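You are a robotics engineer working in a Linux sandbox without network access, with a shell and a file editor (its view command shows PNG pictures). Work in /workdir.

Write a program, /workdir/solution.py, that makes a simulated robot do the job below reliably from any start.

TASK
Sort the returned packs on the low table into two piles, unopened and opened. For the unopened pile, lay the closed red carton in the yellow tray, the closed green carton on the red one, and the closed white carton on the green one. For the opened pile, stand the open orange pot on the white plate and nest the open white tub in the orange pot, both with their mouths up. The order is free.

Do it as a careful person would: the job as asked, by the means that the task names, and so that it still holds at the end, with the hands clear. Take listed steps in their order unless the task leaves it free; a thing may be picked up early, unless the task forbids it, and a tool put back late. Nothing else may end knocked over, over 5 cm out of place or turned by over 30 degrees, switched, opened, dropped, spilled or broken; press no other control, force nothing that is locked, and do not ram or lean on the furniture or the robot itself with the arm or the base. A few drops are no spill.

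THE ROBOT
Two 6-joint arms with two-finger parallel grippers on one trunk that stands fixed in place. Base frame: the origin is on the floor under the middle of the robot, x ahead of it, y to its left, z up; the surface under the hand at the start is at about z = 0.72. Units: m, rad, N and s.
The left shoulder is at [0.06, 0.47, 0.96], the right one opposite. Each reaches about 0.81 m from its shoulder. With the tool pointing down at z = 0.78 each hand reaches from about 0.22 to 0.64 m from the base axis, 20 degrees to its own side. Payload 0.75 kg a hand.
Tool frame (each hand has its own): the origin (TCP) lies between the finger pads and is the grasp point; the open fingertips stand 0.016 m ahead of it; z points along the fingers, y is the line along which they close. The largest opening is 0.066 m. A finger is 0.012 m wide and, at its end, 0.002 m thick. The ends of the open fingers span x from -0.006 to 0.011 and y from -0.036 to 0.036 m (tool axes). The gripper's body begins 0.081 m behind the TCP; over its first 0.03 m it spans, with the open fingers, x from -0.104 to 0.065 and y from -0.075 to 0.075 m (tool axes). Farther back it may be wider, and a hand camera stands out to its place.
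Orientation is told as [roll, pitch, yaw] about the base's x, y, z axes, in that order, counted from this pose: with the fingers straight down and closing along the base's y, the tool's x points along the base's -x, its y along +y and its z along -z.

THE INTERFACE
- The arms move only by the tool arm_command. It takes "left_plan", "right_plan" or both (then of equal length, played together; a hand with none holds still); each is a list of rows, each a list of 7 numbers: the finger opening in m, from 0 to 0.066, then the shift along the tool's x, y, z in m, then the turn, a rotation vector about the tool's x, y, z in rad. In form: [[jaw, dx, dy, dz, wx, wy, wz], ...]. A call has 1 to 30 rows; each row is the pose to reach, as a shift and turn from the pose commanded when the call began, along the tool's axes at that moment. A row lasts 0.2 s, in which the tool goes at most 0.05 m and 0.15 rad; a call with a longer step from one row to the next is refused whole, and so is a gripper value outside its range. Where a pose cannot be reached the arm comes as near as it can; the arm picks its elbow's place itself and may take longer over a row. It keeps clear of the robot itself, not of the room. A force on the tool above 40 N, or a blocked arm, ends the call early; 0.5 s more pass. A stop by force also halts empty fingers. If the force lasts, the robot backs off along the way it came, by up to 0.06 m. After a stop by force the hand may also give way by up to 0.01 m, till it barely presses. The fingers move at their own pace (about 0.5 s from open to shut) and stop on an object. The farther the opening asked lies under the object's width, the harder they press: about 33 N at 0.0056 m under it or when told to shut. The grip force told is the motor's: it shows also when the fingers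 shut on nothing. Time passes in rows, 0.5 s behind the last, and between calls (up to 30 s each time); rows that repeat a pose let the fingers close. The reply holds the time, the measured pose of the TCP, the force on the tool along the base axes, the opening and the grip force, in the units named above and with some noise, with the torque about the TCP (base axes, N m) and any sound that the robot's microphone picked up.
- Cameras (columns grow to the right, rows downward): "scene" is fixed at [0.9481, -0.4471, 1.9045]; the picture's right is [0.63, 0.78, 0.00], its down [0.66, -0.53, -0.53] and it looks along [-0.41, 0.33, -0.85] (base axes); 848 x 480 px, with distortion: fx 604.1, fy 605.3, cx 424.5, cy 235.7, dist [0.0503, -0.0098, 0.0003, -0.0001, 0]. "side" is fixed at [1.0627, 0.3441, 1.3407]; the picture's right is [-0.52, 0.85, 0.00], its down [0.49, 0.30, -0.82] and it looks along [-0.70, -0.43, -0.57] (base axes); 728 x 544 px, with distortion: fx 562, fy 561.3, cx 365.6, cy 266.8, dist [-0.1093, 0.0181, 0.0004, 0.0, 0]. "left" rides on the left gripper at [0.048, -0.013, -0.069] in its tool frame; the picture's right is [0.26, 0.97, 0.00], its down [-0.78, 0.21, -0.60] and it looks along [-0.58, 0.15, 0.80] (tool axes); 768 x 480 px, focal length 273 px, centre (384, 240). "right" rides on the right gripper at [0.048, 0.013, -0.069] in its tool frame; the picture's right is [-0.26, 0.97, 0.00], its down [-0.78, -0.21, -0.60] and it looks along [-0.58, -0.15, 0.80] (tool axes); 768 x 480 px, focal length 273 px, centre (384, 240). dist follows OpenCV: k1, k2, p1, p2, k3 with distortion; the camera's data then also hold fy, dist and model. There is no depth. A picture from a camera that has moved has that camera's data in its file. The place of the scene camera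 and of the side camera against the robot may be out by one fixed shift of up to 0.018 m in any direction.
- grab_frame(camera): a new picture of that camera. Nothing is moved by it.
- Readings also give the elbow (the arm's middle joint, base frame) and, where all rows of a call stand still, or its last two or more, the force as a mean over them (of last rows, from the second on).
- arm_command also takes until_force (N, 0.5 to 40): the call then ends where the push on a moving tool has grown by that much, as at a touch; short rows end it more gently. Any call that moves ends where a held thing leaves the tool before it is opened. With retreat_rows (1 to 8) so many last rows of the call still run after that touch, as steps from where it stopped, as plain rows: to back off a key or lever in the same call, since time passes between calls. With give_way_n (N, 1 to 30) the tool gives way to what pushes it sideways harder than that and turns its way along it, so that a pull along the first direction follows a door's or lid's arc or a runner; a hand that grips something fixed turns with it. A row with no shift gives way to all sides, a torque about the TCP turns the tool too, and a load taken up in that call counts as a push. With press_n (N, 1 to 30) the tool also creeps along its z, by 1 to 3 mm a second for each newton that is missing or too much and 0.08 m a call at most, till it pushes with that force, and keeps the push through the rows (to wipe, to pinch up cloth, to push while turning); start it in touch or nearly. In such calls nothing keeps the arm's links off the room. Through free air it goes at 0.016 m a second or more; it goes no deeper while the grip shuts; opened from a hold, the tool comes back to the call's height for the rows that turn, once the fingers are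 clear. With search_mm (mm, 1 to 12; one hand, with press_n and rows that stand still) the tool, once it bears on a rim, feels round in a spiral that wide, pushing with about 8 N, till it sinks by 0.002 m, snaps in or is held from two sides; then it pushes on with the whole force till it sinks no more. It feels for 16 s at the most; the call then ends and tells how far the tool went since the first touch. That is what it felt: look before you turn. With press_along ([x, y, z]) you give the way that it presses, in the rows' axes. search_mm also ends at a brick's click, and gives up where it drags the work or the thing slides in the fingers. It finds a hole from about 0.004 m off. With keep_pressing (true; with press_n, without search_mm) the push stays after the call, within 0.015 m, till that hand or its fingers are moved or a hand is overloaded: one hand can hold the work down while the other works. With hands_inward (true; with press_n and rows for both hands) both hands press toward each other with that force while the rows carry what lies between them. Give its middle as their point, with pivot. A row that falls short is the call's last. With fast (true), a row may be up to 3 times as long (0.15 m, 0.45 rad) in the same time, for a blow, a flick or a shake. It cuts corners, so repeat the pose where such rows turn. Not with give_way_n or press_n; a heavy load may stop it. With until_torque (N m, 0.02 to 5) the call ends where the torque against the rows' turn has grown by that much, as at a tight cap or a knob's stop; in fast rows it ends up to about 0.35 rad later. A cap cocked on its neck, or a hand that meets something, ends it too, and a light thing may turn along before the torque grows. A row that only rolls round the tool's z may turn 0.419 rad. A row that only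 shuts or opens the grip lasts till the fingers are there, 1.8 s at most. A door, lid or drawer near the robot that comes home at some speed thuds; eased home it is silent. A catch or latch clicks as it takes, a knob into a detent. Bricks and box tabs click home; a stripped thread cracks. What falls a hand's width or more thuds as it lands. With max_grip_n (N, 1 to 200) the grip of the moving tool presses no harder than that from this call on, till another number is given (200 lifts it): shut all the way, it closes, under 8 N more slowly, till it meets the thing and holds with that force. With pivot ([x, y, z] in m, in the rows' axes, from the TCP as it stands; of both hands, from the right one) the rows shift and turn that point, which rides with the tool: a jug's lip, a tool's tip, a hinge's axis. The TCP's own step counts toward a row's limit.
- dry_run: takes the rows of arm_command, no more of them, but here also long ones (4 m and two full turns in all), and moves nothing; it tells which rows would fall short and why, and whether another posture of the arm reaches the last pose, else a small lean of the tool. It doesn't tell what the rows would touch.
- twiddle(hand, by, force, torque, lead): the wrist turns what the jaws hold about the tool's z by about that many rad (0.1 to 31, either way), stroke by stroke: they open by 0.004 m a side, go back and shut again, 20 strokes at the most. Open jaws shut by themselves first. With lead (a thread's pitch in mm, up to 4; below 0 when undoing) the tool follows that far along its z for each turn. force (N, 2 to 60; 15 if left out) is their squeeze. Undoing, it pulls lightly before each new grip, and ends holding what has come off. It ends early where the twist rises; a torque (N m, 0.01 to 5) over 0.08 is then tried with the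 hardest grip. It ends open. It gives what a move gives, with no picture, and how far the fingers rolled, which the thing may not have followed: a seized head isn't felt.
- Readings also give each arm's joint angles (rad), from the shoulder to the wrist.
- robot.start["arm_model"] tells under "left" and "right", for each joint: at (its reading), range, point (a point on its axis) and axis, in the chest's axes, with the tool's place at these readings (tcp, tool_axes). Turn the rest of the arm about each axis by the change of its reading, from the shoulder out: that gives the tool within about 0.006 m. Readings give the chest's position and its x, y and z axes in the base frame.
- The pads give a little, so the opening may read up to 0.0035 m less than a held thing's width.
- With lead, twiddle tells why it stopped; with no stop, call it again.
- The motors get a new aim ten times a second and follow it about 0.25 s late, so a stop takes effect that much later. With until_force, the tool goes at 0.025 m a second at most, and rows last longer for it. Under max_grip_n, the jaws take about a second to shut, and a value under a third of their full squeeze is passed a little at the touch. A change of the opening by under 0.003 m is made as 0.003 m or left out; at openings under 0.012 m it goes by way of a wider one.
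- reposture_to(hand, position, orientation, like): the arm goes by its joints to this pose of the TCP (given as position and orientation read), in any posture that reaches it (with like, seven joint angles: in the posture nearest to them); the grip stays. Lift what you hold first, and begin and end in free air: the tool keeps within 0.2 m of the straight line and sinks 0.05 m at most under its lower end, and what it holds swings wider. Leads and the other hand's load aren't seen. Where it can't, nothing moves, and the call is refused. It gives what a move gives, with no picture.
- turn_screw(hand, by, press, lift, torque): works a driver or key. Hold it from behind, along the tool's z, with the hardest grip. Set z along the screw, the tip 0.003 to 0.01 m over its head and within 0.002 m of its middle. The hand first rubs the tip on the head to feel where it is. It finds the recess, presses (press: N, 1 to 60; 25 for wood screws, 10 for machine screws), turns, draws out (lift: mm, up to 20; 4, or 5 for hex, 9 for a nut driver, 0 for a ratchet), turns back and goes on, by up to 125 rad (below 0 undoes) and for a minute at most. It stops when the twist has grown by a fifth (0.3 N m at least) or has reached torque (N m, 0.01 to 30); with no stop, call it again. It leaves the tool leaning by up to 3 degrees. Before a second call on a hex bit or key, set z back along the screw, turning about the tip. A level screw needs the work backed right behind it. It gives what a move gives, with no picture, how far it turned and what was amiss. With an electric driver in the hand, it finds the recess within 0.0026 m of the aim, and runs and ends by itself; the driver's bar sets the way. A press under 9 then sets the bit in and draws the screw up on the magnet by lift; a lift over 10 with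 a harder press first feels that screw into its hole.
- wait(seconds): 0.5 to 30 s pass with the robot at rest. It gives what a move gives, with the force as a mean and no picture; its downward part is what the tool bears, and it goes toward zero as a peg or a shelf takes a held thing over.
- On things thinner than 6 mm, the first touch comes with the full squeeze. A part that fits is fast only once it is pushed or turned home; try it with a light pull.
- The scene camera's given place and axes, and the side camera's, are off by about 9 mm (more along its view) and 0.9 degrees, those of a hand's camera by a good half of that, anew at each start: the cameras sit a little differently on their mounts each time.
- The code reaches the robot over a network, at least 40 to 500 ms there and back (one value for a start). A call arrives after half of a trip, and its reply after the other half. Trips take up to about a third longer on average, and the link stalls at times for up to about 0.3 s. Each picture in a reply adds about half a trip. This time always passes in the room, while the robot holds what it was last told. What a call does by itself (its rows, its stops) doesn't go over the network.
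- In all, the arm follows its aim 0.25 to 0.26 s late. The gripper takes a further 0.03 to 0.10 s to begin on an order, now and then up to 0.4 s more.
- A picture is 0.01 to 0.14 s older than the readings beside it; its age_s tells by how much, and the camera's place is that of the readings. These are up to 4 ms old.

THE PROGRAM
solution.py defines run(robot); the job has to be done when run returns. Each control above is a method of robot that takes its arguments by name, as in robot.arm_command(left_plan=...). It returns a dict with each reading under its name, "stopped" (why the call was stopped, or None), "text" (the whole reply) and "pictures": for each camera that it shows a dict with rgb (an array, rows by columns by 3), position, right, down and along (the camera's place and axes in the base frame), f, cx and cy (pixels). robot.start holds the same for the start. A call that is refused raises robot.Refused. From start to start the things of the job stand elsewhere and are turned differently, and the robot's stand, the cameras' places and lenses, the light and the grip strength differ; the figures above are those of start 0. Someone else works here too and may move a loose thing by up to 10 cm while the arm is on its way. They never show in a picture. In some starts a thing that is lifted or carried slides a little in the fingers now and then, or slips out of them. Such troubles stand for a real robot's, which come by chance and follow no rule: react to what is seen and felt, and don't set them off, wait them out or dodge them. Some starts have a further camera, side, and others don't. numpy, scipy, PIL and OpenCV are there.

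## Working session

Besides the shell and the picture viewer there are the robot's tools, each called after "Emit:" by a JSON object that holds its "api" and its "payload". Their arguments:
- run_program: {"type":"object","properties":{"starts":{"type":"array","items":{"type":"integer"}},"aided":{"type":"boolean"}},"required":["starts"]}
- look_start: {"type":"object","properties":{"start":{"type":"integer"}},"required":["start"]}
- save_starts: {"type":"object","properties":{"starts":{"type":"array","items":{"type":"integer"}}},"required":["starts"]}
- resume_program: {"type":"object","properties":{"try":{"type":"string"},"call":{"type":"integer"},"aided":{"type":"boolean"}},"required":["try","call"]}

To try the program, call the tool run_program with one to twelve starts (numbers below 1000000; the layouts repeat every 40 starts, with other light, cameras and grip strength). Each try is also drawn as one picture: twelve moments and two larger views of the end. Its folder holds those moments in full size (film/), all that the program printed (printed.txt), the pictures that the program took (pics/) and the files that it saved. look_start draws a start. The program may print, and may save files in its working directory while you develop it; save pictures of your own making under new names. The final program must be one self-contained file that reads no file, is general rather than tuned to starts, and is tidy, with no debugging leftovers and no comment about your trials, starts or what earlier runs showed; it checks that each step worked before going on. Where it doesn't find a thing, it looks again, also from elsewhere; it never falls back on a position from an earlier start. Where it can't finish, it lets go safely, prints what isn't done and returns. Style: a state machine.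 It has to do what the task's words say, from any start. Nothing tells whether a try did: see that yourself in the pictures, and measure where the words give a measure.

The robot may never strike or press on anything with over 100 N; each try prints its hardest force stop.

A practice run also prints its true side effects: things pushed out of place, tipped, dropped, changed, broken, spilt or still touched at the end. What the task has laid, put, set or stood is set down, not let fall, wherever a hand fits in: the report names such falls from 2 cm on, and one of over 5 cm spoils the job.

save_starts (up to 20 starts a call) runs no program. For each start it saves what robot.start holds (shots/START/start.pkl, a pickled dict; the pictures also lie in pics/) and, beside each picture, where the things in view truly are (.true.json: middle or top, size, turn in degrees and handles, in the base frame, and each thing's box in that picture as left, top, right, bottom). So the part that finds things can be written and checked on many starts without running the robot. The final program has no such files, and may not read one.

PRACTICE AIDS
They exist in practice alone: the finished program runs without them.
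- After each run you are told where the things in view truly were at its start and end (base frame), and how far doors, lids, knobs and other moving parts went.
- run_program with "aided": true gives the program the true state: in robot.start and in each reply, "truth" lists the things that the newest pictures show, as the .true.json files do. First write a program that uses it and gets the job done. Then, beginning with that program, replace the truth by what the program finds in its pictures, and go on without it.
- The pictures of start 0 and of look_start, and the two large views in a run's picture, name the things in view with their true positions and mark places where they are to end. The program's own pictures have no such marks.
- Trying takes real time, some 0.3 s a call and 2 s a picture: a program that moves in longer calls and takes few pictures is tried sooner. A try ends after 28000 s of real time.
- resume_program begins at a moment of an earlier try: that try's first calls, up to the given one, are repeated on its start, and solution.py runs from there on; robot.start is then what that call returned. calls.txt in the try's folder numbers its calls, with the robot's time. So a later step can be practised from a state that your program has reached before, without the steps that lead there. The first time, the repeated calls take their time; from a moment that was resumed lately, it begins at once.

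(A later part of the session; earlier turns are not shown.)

Emit:
{"api": "run_program", "payload": {"starts": [1024,1025,1026,1027,1028,1029,1030,1031,1032,1033,1034,1035], "aided": false}}

```text
start 1024: the program ran to its end; ended at 509 s after 338 calls; force stops 0; side effects: none; picture: runs/019_start1024/film.png
truly, at the start (base frame, m): staples box middle [0.339, 0.168, 0.735], turned 4.0 degrees; tees tray top [0.63, 0.108, 0.723], turned -88.0 degrees; panel pins box middle [0.361, 0.086, 0.74], turned 106.0 degrees; bandage box middle [0.433, 0.213, 0.75], turned 105.0 degrees; screw pot middle [0.327, -0.056, 0.75], turned 108.0 degrees; side plate top [0.591, -0.131, 0.726], turned 170.0 degrees; screw tub middle [0.369, -0.187, 0.755], turned -173.0 degrees; screw pot top [0.327, -0.056, 0.724], turned 108.0 degrees; screw gun middle [0.299, 0.4, 0.877], turned 95.0 degrees; battery pack middle [0.3, 0.39, 0.749], turned 95.0 degrees; tees tray middle [0.63, 0.108, 0.742], turned -88.0 degrees; side plate middle [0.591, -0.131, 0.73], turned 170.0 degrees
truly, at the end (base frame, m): staples box middle [0.617, 0.1, 0.739], turned -5.0 degrees; tees tray top [0.631, 0.108, 0.723], turned -88.0 degrees; panel pins box middle [0.615, 0.101, 0.774], turned 160.0 degrees; bandage box middle [0.616, 0.1, 0.824], turned 159.0 degrees; screw pot middle [0.59, -0.122, 0.756], turned 128.0 degrees; side plate top [0.591, -0.131, 0.726], turned 170.0 degrees; screw tub middle [0.591, -0.123, 0.765], turned -137.0 degrees; screw pot top [0.59, -0.122, 0.73], turned 128.0 degrees; screw gun direction switch middle [0.307, 0.381, 0.894], slid to 0.0 (shut 0.0, open 0.012); screw gun middle [0.299, 0.4, 0.877], turned 95.0 degrees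; battery pack middle [0.3, 0.39, 0.749], turned 95.0 degrees
truly, parts that move: screw gun chuck turns from 0 (shut) to 360 (open) degrees: 0 at the start, 0 to 0 on the way, 0 at the end; screw gun direction switch slides from 0 (shut) to 12 (open) mm: 0 at the start, 0 to 0 on the way, 0 at the end; screw gun trigger slides from 0 (shut) to 6 (open) mm: -0 at the start, -0 to -0 on the way, -0 at the end
APPROACH: the white carton isn't where it was
Both piles stand.

start 1025: the program ran to its end; ended at 406 s after 317 calls; force stops 0; side effects: none; picture: runs/019_start1025/film.png
truly, at the start (base frame, m): staples box middle [0.314, 0.199, 0.735], turned -18.0 degrees; tees tray top [0.65, 0.117, 0.723], turned 178.0 degrees; panel pins box middle [0.458, 0.002, 0.74], turned -161.0 degrees; bandage box middle [0.474, 0.22, 0.75], turned 83.0 degrees; screw pot middle [0.327, -0.107, 0.75], turned -162.0 degrees; side plate top [0.62, -0.172, 0.726], turned 107.0 degrees; screw tub middle [0.328, -0.256, 0.755], turned 162.0 degrees; screw pot top [0.327, -0.107, 0.724], turned -162.0 degrees; screw gun middle [0.299, 0.35, 0.877], turned 95.0 degrees; screw gun direction switch middle [0.307, 0.331, 0.894], slid to 0.0 (shut 0.0, open 0.012); screw gun trigger middle [0.299, 0.35, 0.883], slid to -0.0 (shut 0.0, open 0.006); battery pack middle [0.3, 0.34, 0.749], turned 95.0 degrees; side plate middle [0.62, -0.172, 0.73], turned 107.0 degrees; screw gun chuck middle [0.287, 0.487, 0.93], turned to 0.0 degrees (shut 0.0, open 360.0); tees tray middle [0.65, 0.117, 0.742], turned 178.0 degrees
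truly, at the end (base frame, m): staples box middle [0.652, 0.134, 0.739], turned 176.0 degrees; tees tray top [0.65, 0.117, 0.723], turned 179.0 degrees; panel pins box middle [0.651, 0.134, 0.774], turned 162.0 degrees; bandage box middle [0.65, 0.134, 0.824], turned 163.0 degrees; screw pot middle [0.619, -0.172, 0.756], turned -124.0 degrees; side plate top [0.62, -0.172, 0.726], turned 107.0 degrees; screw tub middle [0.619, -0.172, 0.765], turned -67.0 degrees; screw pot top [0.619, -0.172, 0.73], turned -124.0 degrees; screw gun chuck middle [0.287, 0.487, 0.93], turned to 0.0 degrees (shut 0.0, open 360.0); screw gun direction switch middle [0.307, 0.331, 0.894], slid to 0.0 (shut 0.0, open 0.012); screw gun middle [0.299, 0.35, 0.877], turned 95.0 degrees; screw gun trigger middle [0.299, 0.35, 0.883], slid to -0.0 (shut 0.0, open 0.006); battery pack middle [0.3, 0.34, 0.749], turned 95.0 degrees
truly, parts that move: screw gun direction switch slides from 0 (shut) to 12 (open) mm: 0 at the start, 0 to 0 on the way, 0 at the end; screw gun trigger slides from 0 (shut) to 6 (open) mm: -0 at the start, -0 to -0 on the way, -0 at the end; screw gun chuck turns from 0 (shut) to 360 (open) degrees: 0 at the start, 0 to 0 on the way, 0 at the end
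Both piles stand.

start 1026: the program ran to its end; ended at 428 s after 311 calls; force stops 0; side effects: none; picture: runs/019_start1026/film.png
truly, at the start (base frame, m): staples box middle [0.318, 0.269, 0.735], turned 159.0 degrees; tees tray top [0.603, 0.13, 0.723], turned 180.0 degrees; panel pins box middle [0.353, 0.152, 0.74], turned 49.0 degrees; bandage box middle [0.478, 0.233, 0.75], turned -114.0 degrees; screw pot middle [0.382, -0.037, 0.75], turned 13.0 degrees; side plate top [0.621, -0.123, 0.726], turned 174.0 degrees; screw tub middle [0.322, -0.157, 0.755], turned 91.0 degrees; screw pot top [0.382, -0.037, 0.724], turned 13.0 degrees; screw gun middle [0.349, 0.4, 0.877], turned 95.0 degrees; screw gun direction switch middle [0.357, 0.38, 0.894], slid to 0.0 (shut 0.0, open 0.012); screw gun trigger middle [0.349, 0.4, 0.883], slid to -0.0 (shut 0.0, open 0.006); screw gun chuck middle [0.337, 0.537, 0.93], turned to 0.0 degrees (shut 0.0, open 360.0); battery pack middle [0.35, 0.39, 0.749], turned 95.0 degrees; tees tray middle [0.603, 0.13, 0.742], turned 180.0 degrees
truly, at the end (base frame, m): staples box middle [0.609, 0.104, 0.739], turned -6.0 degrees; tees tray top [0.603, 0.13, 0.723], turned 180.0 degrees; panel pins box middle [0.608, 0.103, 0.774], turned -6.0 degrees; bandage box middle [0.607, 0.1, 0.824], turned 173.0 degrees; screw pot middle [0.617, -0.13, 0.756], turned -66.0 degrees; screw tub middle [0.616, -0.129, 0.765], turned -6.0 degrees; screw pot top [0.617, -0.13, 0.73], turned -66.0 degrees; screw gun direction switch middle [0.357, 0.38, 0.894], slid to 0.0 (shut 0.0, open 0.012); screw gun middle [0.349, 0.4, 0.877], turned 95.0 degrees; screw gun trigger middle [0.349, 0.4, 0.883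], slid to -0.0 (shut 0.0, open 0.006); screw gun chuck middle [0.337, 0.537, 0.93], turned to 0.0 degrees (shut 0.0, open 360.0); battery pack middle [0.35, 0.39, 0.749], turned 95.0 degrees
truly, parts that move: screw gun direction switch slides from 0 (shut) to 12 (open) mm: 0 at the start, 0 to 0 on the way, 0 at the end; screw gun trigger slides from 0 (shut) to 6 (open) mm: -0 at the start, -0 to -0 on the way, -0 at the end; screw gun chuck turns from 0 (shut) to 360 (open) degrees: 0 at the start, 0 to 0 on the way, 0 at the end
Both piles stand.

start 1027: the program ran to its end; ended at 420 s after 324 calls; force stops 0; side effects: none; picture: runs/019_start1027/film.png
truly, at the start (base frame, m): staples box middle [0.278, 0.019, 0.735], turned 121.0 degrees; tees tray top [0.609, 0.057, 0.723], turned 81.0 degrees; panel pins box middle [0.402, -0.043, 0.74], turned 95.0 degrees; bandage box middle [0.432, 0.118, 0.75], turned -112.0 degrees; screw pot middle [0.36, -0.172, 0.75], turned -8.0 degrees; side plate top [0.623, -0.247, 0.726], turned -121.0 degrees; screw tub middle [0.408, -0.301, 0.755], turned 127.0 degrees; screw pot top [0.36, -0.172, 0.724], turned -8.0 degrees; screw gun middle [0.299, 0.3, 0.877], turned 95.0 degrees; screw gun direction switch middle [0.307, 0.281, 0.894], slid to 0.0 (shut 0.0, open 0.012); screw gun trigger middle [0.299, 0.3, 0.883], slid to -0.0 (shut 0.0, open 0.006); battery pack middle [0.3, 0.29, 0.749], turned 95.0 degrees; tees tray middle [0.609, 0.057, 0.742], turned 81.0 degrees; screw gun chuck middle [0.287, 0.437, 0.93], turned to 0.0 degrees (shut 0.0, open 360.0); side plate middle [0.623, -0.247, 0.73], turned -121.0 degrees
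truly, at the end (base frame, m): staples box middle [0.574, 0.07, 0.739], turned 165.0 degrees; tees tray top [0.609, 0.057, 0.723], turned 81.0 degrees; panel pins box middle [0.575, 0.07, 0.774], turned 149.0 degrees; bandage box middle [0.574, 0.071, 0.824], turned -45.0 degrees; screw pot middle [0.617, -0.244, 0.756], turned 14.0 degrees; side plate top [0.623, -0.247, 0.726], turned -121.0 degrees; screw tub middle [0.618, -0.244, 0.765], turned 173.0 degrees; screw pot top [0.617, -0.244, 0.73], turned 14.0 degrees; screw gun chuck middle [0.287, 0.437, 0.93], turned to 0.0 degrees (shut 0.0, open 360.0); screw gun direction switch middle [0.307, 0.281, 0.894], slid to 0.0 (shut 0.0, open 0.012); screw gun trigger middle [0.299, 0.3, 0.883], slid to -0.0 (shut 0.0, open 0.006); screw gun middle [0.299, 0.3, 0.877], turned 95.0 degrees; battery pack middle [0.3, 0.29, 0.749], turned 95.0 degrees
truly, parts that move: screw gun direction switch slides from 0 (shut) to 12 (open) mm: 0 at the start, 0 to 0 on the way, 0 at the end; screw gun trigger slides from 0 (shut) to 6 (open) mm: -0 at the start, -0 to -0 on the way, -0 at the end; screw gun chuck turns from 0 (shut) to 360 (open) degrees: 0 at the start, 0 to 0 on the way, 0 at the end
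APPROACH: the hand's camera doesn't see the red carton
Both piles stand.

start 1028: the program ran to its end; ended at 681 s after 404 calls; force stops 0; side effects: none; picture: runs/019_start1028/film.png
truly, at the start (base frame, m): staples box middle [0.342, 0.196, 0.735], turned -118.0 degrees; tees tray top [0.629, 0.057, 0.723], turned 171.0 degrees; panel pins box middle [0.321, 0.027, 0.74], turned 60.0 degrees; bandage box middle [0.479, 0.097, 0.75], turned 171.0 degrees; screw pot middle [0.331, -0.094, 0.75], turned 13.0 degrees; side plate top [0.652, -0.222, 0.726], turned 96.0 degrees; screw tub middle [0.459, -0.234, 0.755], turned -117.0 degrees; screw pot top [0.331, -0.094, 0.724], turned 13.0 degrees; screw gun middle [0.349, 0.35, 0.877], turned 95.0 degrees; screw gun direction switch middle [0.357, 0.33, 0.894], slid to 0.0 (shut 0.0, open 0.012); screw gun trigger middle [0.349, 0.35, 0.883], slid to -0.0 (shut 0.0, open 0.006); battery pack middle [0.35, 0.34, 0.749], turned 95.0 degrees; screw gun chuck middle [0.337, 0.487, 0.93], turned to 0.0 degrees (shut 0.0, open 360.0); tees tray middle [0.629, 0.057, 0.742], turned 171.0 degrees
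truly, at the end (base frame, m): staples box middle [0.641, 0.084, 0.739], turned 163.0 degrees; tees tray top [0.629, 0.057, 0.723], turned 170.0 degrees; panel pins box middle [0.641, 0.083, 0.774], turned 147.0 degrees; bandage box middle [0.64, 0.083, 0.824], turned 148.0 degrees; screw pot middle [0.653, -0.216, 0.756], turned 36.0 degrees; side plate top [0.652, -0.222, 0.726], turned 96.0 degrees; screw tub middle [0.653, -0.217, 0.765], turned -82.0 degrees; screw pot top [0.653, -0.216, 0.73], turned 36.0 degrees; screw gun chuck middle [0.337, 0.487, 0.93], turned to 0.0 degrees (shut 0.0, open 360.0); screw gun direction switch middle [0.357, 0.33, 0.894], slid to 0.0 (shut 0.0, open 0.012); screw gun middle [0.349, 0.35, 0.877], turned 95.0 degrees; screw gun trigger middle [0.349, 0.35, 0.883], slid to -0.0 (shut 0.0, open 0.006); battery pack middle [0.35, 0.34, 0.749], turned 95.0 degrees
truly, parts that move: screw gun direction switch slides from 0 (shut) to 12 (open) mm: 0 at the start, 0 to 0 on the way, 0 at the end; screw gun trigger slides from 0 (shut) to 6 (open) mm: -0 at the start, -0 to -0 on the way, -0 at the end; screw gun chuck turns from 0 (shut) to 360 (open) degrees: 0 at the start, 0 to 0 on the way, 0 at the end
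Both piles stand.

start 1029: the program ran to its end; ended at 581 s after 475 calls; force stops 0; side effects: none; picture: runs/019_start1029/film.png
truly, at the start (base frame, m): staples box middle [0.399, 0.179, 0.735], turned 7.0 degrees; tees tray top [0.676, 0.128, 0.723], turned -51.0 degrees; panel pins box middle [0.386, 0.094, 0.74], turned 122.0 degrees; bandage box middle [0.472, 0.073, 0.75], turned -83.0 degrees; screw pot middle [0.405, -0.129, 0.75], turned 115.0 degrees; side plate top [0.659, -0.196, 0.726], turned 21.0 degrees; screw tub middle [0.303, -0.284, 0.755], turned -94.0 degrees; screw pot top [0.405, -0.129, 0.724], turned 115.0 degrees; screw gun middle [0.349, 0.3, 0.877], turned 95.0 degrees; screw gun direction switch middle [0.357, 0.28, 0.894], slid to 0.0 (shut 0.0, open 0.012); screw gun trigger middle [0.349, 0.3, 0.883], slid to -0.0 (shut 0.0, open 0.006); battery pack middle [0.35, 0.29, 0.749], turned 95.0 degrees; screw gun chuck middle [0.337, 0.437, 0.93], turned to 0.0 degrees (shut 0.0, open 360.0)
truly, at the end (base frame, m): staples box middle [0.649, 0.101, 0.739], turned 132.0 degrees; tees tray top [0.677, 0.127, 0.723], turned -51.0 degrees; panel pins box middle [0.648, 0.099, 0.774], turned 131.0 degrees; bandage box middle [0.644, 0.098, 0.824], turned -34.0 degrees; screw pot middle [0.659, -0.21, 0.756], turned 179.0 degrees; side plate top [0.659, -0.196, 0.726], turned 21.0 degrees; screw tub middle [0.659, -0.209, 0.765], turned 37.0 degrees; screw pot top [0.659, -0.21, 0.73], turned 179.0 degrees; screw gun chuck middle [0.337, 0.437, 0.93], turned to 0.0 degrees (shut 0.0, open 360.0); screw gun direction switch middle [0.357, 0.28, 0.894], slid to 0.0 (shut 0.0, open 0.012); screw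 gun trigger middle [0.349, 0.3, 0.883], slid to -0.0 (shut 0.0, open 0.006); screw gun middle [0.349, 0.3, 0.877], turned 95.0 degrees; battery pack middle [0.35, 0.29, 0.749], turned 95.0 degrees
truly, parts that move: screw gun direction switch slides from 0 (shut) to 12 (open) mm: 0 at the start, 0 to 0 on the way, 0 at the end; screw gun trigger slides from 0 (shut) to 6 (open) mm: -0 at the start, -0 to -0 on the way, -0 at the end; screw gun chuck turns from 0 (shut) to 360 (open) degrees: 0 at the start, 0 to 0 on the way, 0 at the end
SET_DOWN: the white tub met something 0.045 m over its place
Both piles stand.

start 1030: the program ran to its end; ended at 842 s after 509 calls; force stops 0; side effects: none; picture: runs/019_start1030/film.png
truly, at the start (base frame, m): staples box middle [0.338, 0.097, 0.735], turned 137.0 degrees; tees tray top [0.653, 0.088, 0.723], turned 98.0 degrees; panel pins box middle [0.307, -0.059, 0.74], turned 134.0 degrees; bandage box middle [0.473, 0.063, 0.75], turned 94.0 degrees; screw pot middle [0.438, -0.122, 0.75], turned 71.0 degrees; side plate top [0.651, -0.207, 0.726], turned -91.0 degrees; screw tub middle [0.373, -0.298, 0.755], turned 103.0 degrees; screw pot top [0.438, -0.122, 0.724], turned 71.0 degrees; screw gun middle [0.349, 0.3, 0.877], turned 95.0 degrees; screw gun direction switch middle [0.357, 0.28, 0.894], slid to 0.0 (shut 0.0, open 0.012); screw gun trigger middle [0.349, 0.3, 0.883], slid to -0.0 (shut 0.0, open 0.006); battery pack middle [0.35, 0.29, 0.749], turned 95.0 degrees; screw gun chuck middle [0.337, 0.437, 0.93], turned to 0.0 degrees (shut 0.0, open 360.0); tees tray middle [0.653, 0.088, 0.742], turned 98.0 degrees; side plate middle [0.651, -0.207, 0.73], turned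 -91.0 degrees
truly, at the end (base frame, m): staples box middle [0.621, 0.085, 0.739], turned 140.0 degrees; tees tray top [0.653, 0.088, 0.723], turned 98.0 degrees; panel pins box middle [0.62, 0.085, 0.774], turned 139.0 degrees; bandage box middle [0.616, 0.086, 0.824], turned 159.0 degrees; screw pot middle [0.639, -0.203, 0.756], turned 22.0 degrees; screw tub middle [0.64, -0.204, 0.765], turned -18.0 degrees; screw gun chuck middle [0.337, 0.437, 0.93], turned to 0.0 degrees (shut 0.0, open 360.0); screw gun direction switch middle [0.357, 0.28, 0.894], slid to 0.0 (shut 0.0, open 0.012); screw gun trigger middle [0.349, 0.3, 0.883], slid to -0.0 (shut 0.0, open 0.006); screw gun middle [0.349, 0.3, 0.877], turned 95.0 degrees; battery pack middle [0.35, 0.29, 0.749], turned 95.0 degrees
truly, parts that move: screw gun direction switch slides from 0 (shut) to 12 (open) mm: 0 at the start, 0 to 0 on the way, 0 at the end; screw gun trigger slides from 0 (shut) to 6 (open) mm: -0 at the start, -0 to -0 on the way, -0 at the end; screw gun chuck turns from 0 (shut) to 360 (open) degrees: 0 at the start, 0 to 0 on the way, 0 at the end
CARRY: the left arm stopped: stopped in row 5 (left hand): the held thing left the tool; the commanded pose is now the measured one
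Both piles stand.

start 1031: the program ran to its end; ended at 400 s after 337 calls; force stops 0; side effects: none; picture: runs/019_start1031/film.png
truly, at the start (base frame, m): staples box middle [0.382, 0.169, 0.735], turned 116.0 degrees; tees tray top [0.56, 0.097, 0.723], turned -1.0 degrees; panel pins box middle [0.288, 0.009, 0.74], turned 72.0 degrees; bandage box middle [0.418, 0.061, 0.75], turned -48.0 degrees; screw pot middle [0.34, -0.118, 0.75], turned 94.0 degrees; side plate top [0.522, -0.137, 0.726], turned 5.0 degrees; screw tub middle [0.298, -0.253, 0.755], turned -118.0 degrees; screw pot top [0.34, -0.118, 0.724], turned 94.0 degrees; screw gun middle [0.299, 0.35, 0.877], turned 95.0 degrees; screw gun direction switch middle [0.307, 0.331, 0.894], slid to 0.0 (shut 0.0, open 0.012); screw gun trigger middle [0.299, 0.35, 0.883], slid to -0.0 (shut 0.0, open 0.006); tees tray middle [0.56, 0.097, 0.742], turned -1.0 degrees; battery pack middle [0.3, 0.34, 0.749], turned 95.0 degrees; screw gun chuck middle [0.287, 0.487, 0.93], turned to 0.0 degrees (shut 0.0, open 360.0); side plate middle [0.522, -0.137, 0.73], turned 5.0 degrees
truly, at the end (base frame, m): staples box middle [0.565, 0.113, 0.739], turned -4.0 degrees; tees tray top [0.56, 0.097, 0.723], turned -1.0 degrees; panel pins box middle [0.56, 0.117, 0.774], turned 161.0 degrees; bandage box middle [0.556, 0.117, 0.824], turned -18.0 degrees; screw pot middle [0.523, -0.134, 0.756], turned 52.0 degrees; side plate top [0.522, -0.137, 0.726], turned 5.0 degrees; screw tub middle [0.523, -0.134, 0.765], turned -180.0 degrees; screw pot top [0.523, -0.134, 0.73], turned 52.0 degrees; screw gun chuck middle [0.287, 0.487, 0.93], turned to 0.0 degrees (shut 0.0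, open 360.0); screw gun direction switch middle [0.307, 0.331, 0.894], slid to 0.0 (shut 0.0, open 0.012); screw gun middle [0.299, 0.35, 0.877], turned 95.0 degrees; screw gun trigger middle [0.299, 0.35, 0.883], slid to -0.0 (shut 0.0, open 0.006); battery pack middle [0.3, 0.34, 0.749], turned 95.0 degrees
truly, parts that move: screw gun direction switch slides from 0 (shut) to 12 (open) mm: 0 at the start, 0 to 0 on the way, 0 at the end; screw gun trigger slides from 0 (shut) to 6 (open) mm: -0 at the start, -0 to -0 on the way, -0 at the end; screw gun chuck turns from 0 (shut) to 360 (open) degrees: 0 at the start, 0 to 0 on the way, 0 at the end
APPROACH: the red carton isn't where it was
Both piles stand.

start 1032: the program ran to its end; ended at 566 s after 356 calls; force stops 0; side effects: none; picture: runs/019_start1032/film.png
truly, at the start (base frame, m): staples box middle [0.436, 0.165, 0.735], turned 6.0 degrees; tees tray top [0.645, 0.105, 0.723], turned -161.0 degrees; panel pins box middle [0.328, 0.097, 0.74], turned 54.0 degrees; bandage box middle [0.453, 0.041, 0.75], turned 91.0 degrees; screw pot middle [0.388, -0.145, 0.75], turned 122.0 degrees; side plate top [0.673, -0.22, 0.726], turned 55.0 degrees; screw tub middle [0.361, -0.289, 0.755], turned 88.0 degrees; screw pot top [0.388, -0.145, 0.724], turned 122.0 degrees; screw gun middle [0.349, 0.3, 0.877], turned 95.0 degrees; screw gun direction switch middle [0.357, 0.28, 0.894], slid to 0.0 (shut 0.0, open 0.012); screw gun trigger middle [0.349, 0.3, 0.883], slid to -0.0 (shut 0.0, open 0.006); battery pack middle [0.35, 0.29, 0.749], turned 95.0 degrees; screw gun chuck middle [0.337, 0.437, 0.93], turned to 0.0 degrees (shut 0.0, open 360.0); side plate middle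 [0.673, -0.22, 0.73], turned 55.0 degrees; tees tray middle [0.645, 0.105, 0.742], turned -161.0 degrees
truly, at the end (base frame, m): staples box middle [0.644, 0.11, 0.739], turned 112.0 degrees; tees tray top [0.645, 0.105, 0.723], turned -161.0 degrees; panel pins box middle [0.645, 0.111, 0.774], turned -39.0 degrees; bandage box middle [0.644, 0.11, 0.824], turned 140.0 degrees; screw pot middle [0.673, -0.223, 0.756], turned 153.0 degrees; side plate top [0.673, -0.22, 0.726], turned 55.0 degrees; screw tub middle [0.673, -0.222, 0.765], turned -139.0 degrees; screw pot top [0.673, -0.223, 0.73], turned 153.0 degrees; screw gun chuck middle [0.337, 0.437, 0.93], turned to 0.0 degrees (shut 0.0, open 360.0); screw gun direction switch middle [0.357, 0.28, 0.894], slid to 0.0 (shut 0.0, open 0.012); screw gun trigger middle [0.349, 0.3, 0.883], slid to -0.0 (shut 0.0, open 0.006); screw gun middle [0.349, 0.3, 0.877], turned 95.0 degrees; battery pack middle [0.35, 0.29, 0.749], turned 95.0 degrees
truly, parts that move: screw gun direction switch slides from 0 (shut) to 12 (open) mm: 0 at the start, 0 to 0 on the way, 0 at the end; screw gun trigger slides from 0 (shut) to 6 (open) mm: -0 at the start, -0 to -0 on the way, -0 at the end; screw gun chuck turns from 0 (shut) to 360 (open) degrees: 0 at the start, 0 to 0 on the way, 0 at the end
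Both piles stand.

start 1033: the program ran to its end; ended at 366 s after 328 calls; force stops 4, the hardest at 40 N; side effects: none; picture: runs/019_start1033/film.png
truly, at the start (base frame, m): staples box middle [0.31, 0.215, 0.735], turned 41.0 degrees; tees tray top [0.6, 0.11, 0.723], turned -90.0 degrees; panel pins box middle [0.34, 0.094, 0.74], turned 23.0 degrees; bandage box middle [0.534, 0.265, 0.75], turned 153.0 degrees; screw pot middle [0.413, -0.074, 0.75], turned 97.0 degrees; side plate top [0.631, -0.104, 0.726], turned -168.0 degrees; screw tub middle [0.377, -0.206, 0.755], turned -59.0 degrees; screw pot top [0.413, -0.074, 0.724], turned 97.0 degrees; screw gun middle [0.299, 0.4, 0.877], turned 95.0 degrees; screw gun direction switch middle [0.307, 0.381, 0.894], slid to 0.0 (shut 0.0, open 0.012); screw gun trigger middle [0.299, 0.4, 0.883], slid to -0.0 (shut 0.0, open 0.006); screw gun chuck middle [0.287, 0.537, 0.93], turned to 0.0 degrees (shut 0.0, open 360.0); battery pack middle [0.3, 0.39, 0.749], turned 95.0 degrees; tees tray middle [0.6, 0.11, 0.742], turned -90.0 degrees; side plate middle [0.631, -0.104, 0.73], turned -168.0 degrees
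truly, at the end (base frame, m): staples box middle [0.571, 0.109, 0.739], turned -20.0 degrees; tees tray top [0.6, 0.11, 0.723], turned -90.0 degrees; panel pins box middle [0.57, 0.109, 0.774], turned -19.0 degrees; bandage box middle [0.571, 0.109, 0.824], turned 162.0 degrees; screw pot middle [0.631, -0.104, 0.756], turned 39.0 degrees; screw tub middle [0.631, -0.103, 0.765], turned -138.0 degrees; screw gun direction switch middle [0.307, 0.381, 0.894], slid to 0.0 (shut 0.0, open 0.012); screw gun middle [0.299, 0.4, 0.877], turned 95.0 degrees; screw gun trigger middle [0.299, 0.4, 0.883], slid to -0.0 (shut 0.0, open 0.006); screw gun chuck middle [0.287, 0.537, 0.93], turned to 0.0 degrees (shut 0.0, open 360.0); battery pack middle [0.3, 0.39, 0.749], turned 95.0 degrees
truly, parts that move: screw gun direction switch slides from 0 (shut) to 12 (open) mm: 0 at the start, 0 to 0 on the way, 0 at the end; screw gun trigger slides from 0 (shut) to 6 (open) mm: -0 at the start, -0 to -0 on the way, -0 at the end; screw gun chuck turns from 0 (shut) to 360 (open) degrees: 0 at the start, 0 to 0 on the way, 0 at the end
APPROACH: the orange pot isn't where it was
Both piles stand.

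start 1034: the program ran to its end; ended at 623 s after 379 calls; force stops 0; side effects: none; picture: runs/019_start1034/film.png
truly, at the start (base frame, m): staples box middle [0.396, 0.214, 0.735], turned 176.0 degrees; tees tray top [0.671, 0.116, 0.723], turned -13.0 degrees; panel pins box middle [0.319, 0.02, 0.74], turned -166.0 degrees; bandage box middle [0.478, 0.036, 0.75], turned -10.0 degrees; screw pot middle [0.44, -0.06, 0.75], turned -90.0 degrees; side plate top [0.632, -0.117, 0.726], turned -3.0 degrees; screw tub middle [0.404, -0.183, 0.755], turned -34.0 degrees; screw pot top [0.44, -0.06, 0.724], turned -90.0 degrees; screw gun middle [0.349, 0.4, 0.877], turned 95.0 degrees; screw gun direction switch middle [0.357, 0.381, 0.894], slid to 0.0 (shut 0.0, open 0.012); screw gun trigger middle [0.349, 0.4, 0.883], slid to -0.0 (shut 0.0, open 0.006); side plate middle [0.632, -0.117, 0.73], turned -3.0 degrees; battery pack middle [0.35, 0.39, 0.749], turned 95.0 degrees; screw gun chuck middle [0.337, 0.537, 0.93], turned to 0.0 degrees (shut 0.0, open 360.0)
truly, at the end (base frame, m): staples box middle [0.669, 0.121, 0.739], turned -25.0 degrees; tees tray top [0.669, 0.116, 0.723], turned -14.0 degrees; panel pins box middle [0.667, 0.122, 0.774], turned 156.0 degrees; bandage box middle [0.666, 0.121, 0.824], turned -22.0 degrees; screw pot middle [0.628, -0.12, 0.756], turned -169.0 degrees; screw tub middle [0.628, -0.119, 0.765], turned -110.0 degrees; screw gun direction switch middle [0.357, 0.381, 0.894], slid to 0.0 (shut 0.0, open 0.012); screw gun middle [0.349, 0.4, 0.877], turned 95.0 degrees; screw gun trigger middle [0.349, 0.4, 0.883], slid to -0.0 (shut 0.0, open 0.006); screw gun chuck middle [0.337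, 0.537, 0.93], turned to 0.0 degrees (shut 0.0, open 360.0); battery pack middle [0.35, 0.39, 0.749], turned 95.0 degrees
truly, parts that move: screw gun direction switch slides from 0 (shut) to 12 (open) mm: 0 at the start, 0 to 0 on the way, 0 at the end; screw gun trigger slides from 0 (shut) to 6 (open) mm: -0 at the start, -0 to -0 on the way, -0 at the end; screw gun chuck turns from 0 (shut) to 360 (open) degrees: 0 at the start, 0 to 0 on the way, 0 at the end
APPROACH: the white carton isn't where it was
Both piles stand.

start 1035: the program ran to its end; ended at 367 s after 308 calls; force stops 0; side effects: none; picture: runs/019_start1035/film.png
truly, at the start (base frame, m): staples box middle [0.398, 0.147, 0.735], turned 38.0 degrees; tees tray top [0.636, 0.125, 0.723], turned -3.0 degrees; panel pins box middle [0.295, 0.073, 0.74], turned 77.0 degrees; bandage box middle [0.464, 0.031, 0.75], turned -160.0 degrees; screw pot middle [0.402, -0.096, 0.75], turned -104.0 degrees; side plate top [0.626, -0.161, 0.726], turned 63.0 degrees; screw tub middle [0.315, -0.238, 0.755], turned 16.0 degrees; screw pot top [0.402, -0.096, 0.724], turned -104.0 degrees; screw gun middle [0.349, 0.35, 0.877], turned 95.0 degrees; screw gun direction switch middle [0.357, 0.33, 0.894], slid to 0.0 (shut 0.0, open 0.012); screw gun trigger middle [0.349, 0.35, 0.883], slid to -0.0 (shut 0.0, open 0.006); screw gun chuck middle [0.337, 0.487, 0.93], turned to 0.0 degrees (shut 0.0, open 360.0); battery pack middle [0.35, 0.34, 0.749], turned 95.0 degrees; side plate middle [0.626, -0.161, 0.73], turned 63.0 degrees
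truly, at the end (base frame, m): staples box middle [0.639, 0.143, 0.739], turned -30.0 degrees; tees tray top [0.636, 0.125, 0.723], turned -3.0 degrees; panel pins box middle [0.634, 0.144, 0.774], turned -30.0 degrees; bandage box middle [0.631, 0.145, 0.824], turned 152.0 degrees; screw pot middle [0.631, -0.167, 0.756], turned -56.0 degrees; side plate top [0.626, -0.161, 0.726], turned 63.0 degrees; screw tub middle [0.63, -0.166, 0.765], turned 136.0 degrees; screw gun chuck middle [0.337, 0.487, 0.93], turned to 0.0 degrees (shut 0.0, open 360.0); screw gun direction switch middle [0.357, 0.33, 0.894], slid to 0.0 (shut 0.0, open 0.012); screw gun middle [0.349, 0.35, 0.877], turned 95.0 degrees; screw gun trigger middle [0.349, 0.35, 0.883], slid to -0.0 (shut 0.0, open 0.006); battery pack middle [0.35, 0.34, 0.749], turned 95.0 degrees
truly, parts that move: screw gun direction switch slides from 0 (shut) to 12 (open) mm: 0 at the start, 0 to 0 on the way, 0 at the end; screw gun trigger slides from 0 (shut) to 6 (open) mm: -0 at the start, -0 to -0 on the way, -0 at the end; screw gun chuck turns from 0 (shut) to 360 (open) degrees: 0 at the start, 0 to 0 on the way, 0 at the end
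Both piles stand.
```

```bash
cd /workdir/runs; python - <<'E'
import cv2,glob,numpy as np
ims=[]
for d in sorted(glob.glob('019_start*')):
    im=cv2.imread(d+'/film.png'); im=cv2.resize(im[600:,:640],(480,300),interpolation=cv2.INTER_AREA)
    cv2.putText(im,d[-4:],(5,25),0,.8,(0,255,255),2); ims.append(im)
cv2.imwrite('/tmp/a.jpg',np.vstack([np.hstack(ims[i:i+3]) for i in range(0,12,3)]))
E
grep -v "grab_frame$\|arm_command$" 019_start1033/calls.txt | head; cat 019_start1033/printed.txt
```

```text
APPROACH: the orange pot isn't where it was
Both piles stand.
```

View /tmp/a.jpg

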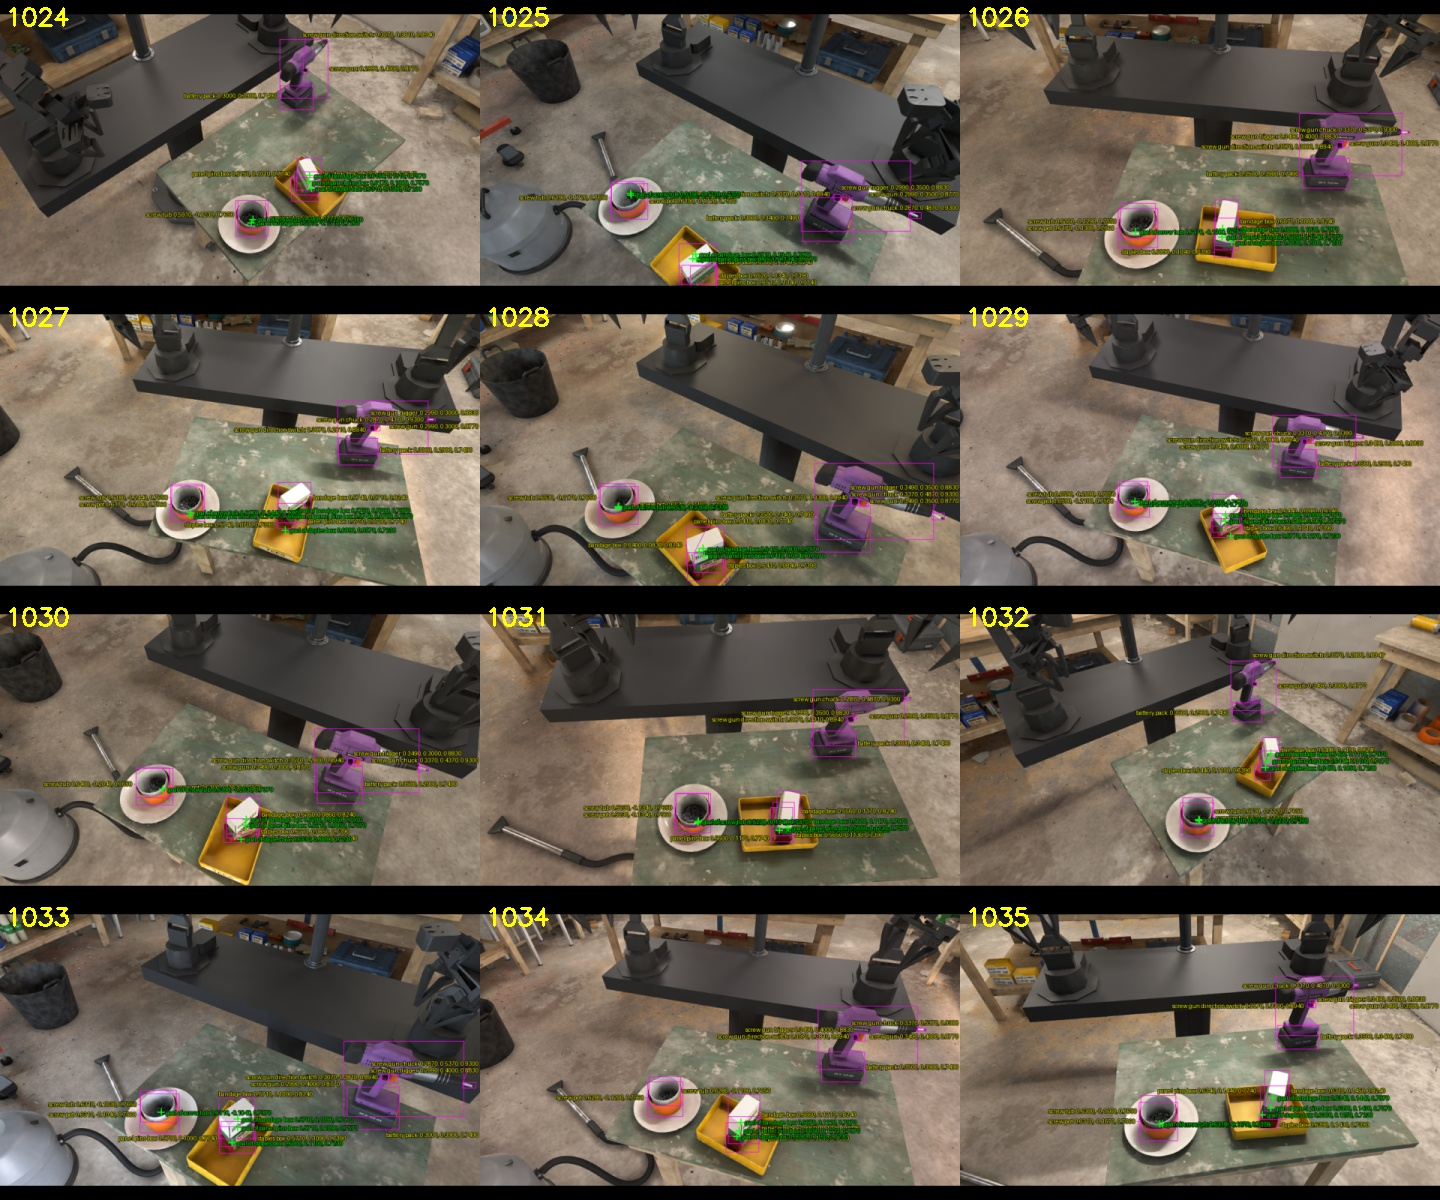

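View /workdir/runs/019_start1033/film.png

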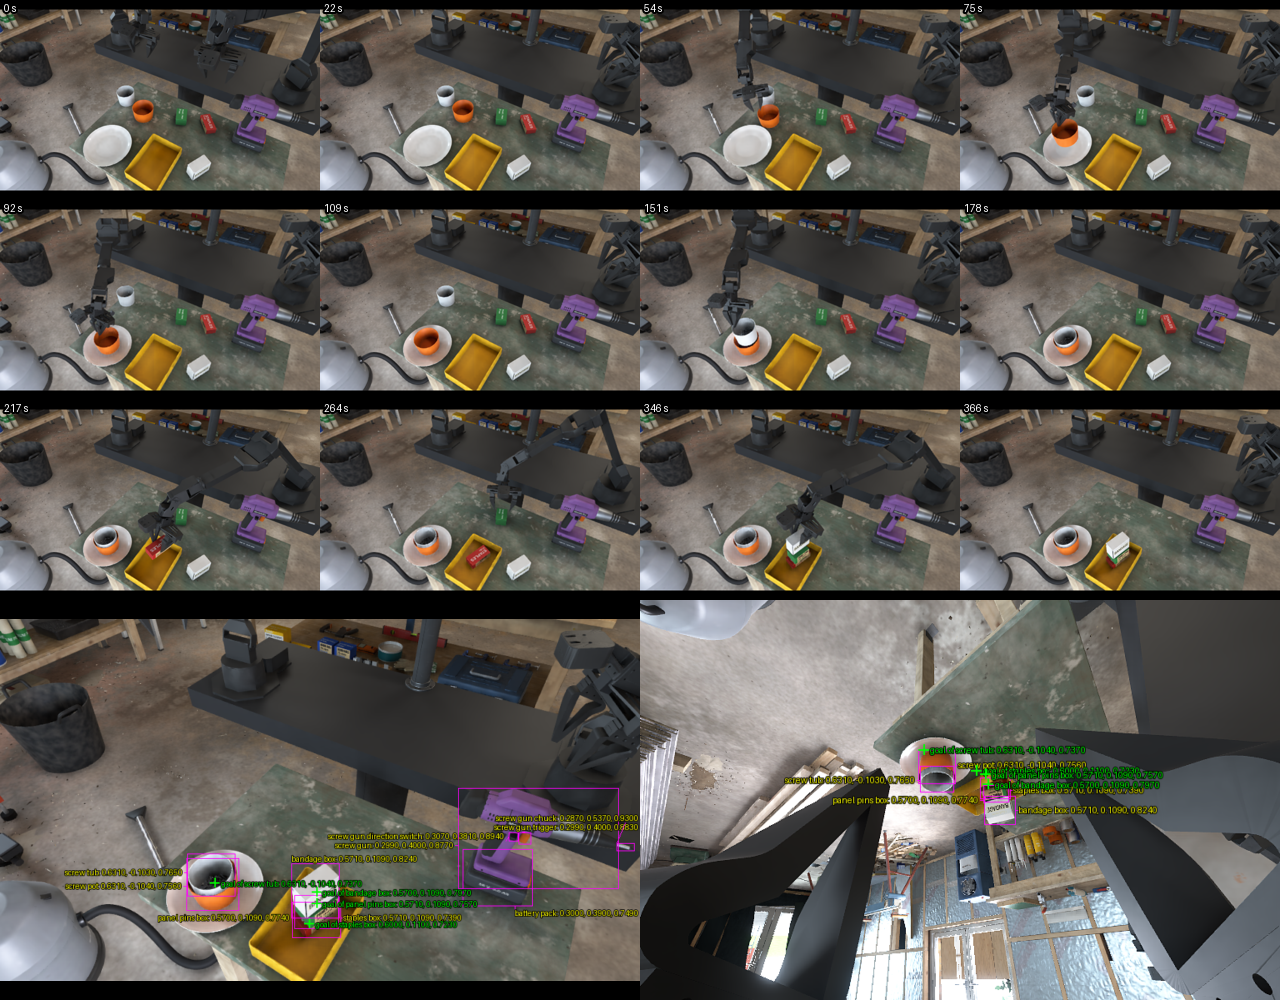

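```bash
cd /workdir && md5sum solution.py
```

```text
4a2fcc5203e7d7bcffe5c47b292f7011  solution.py
```

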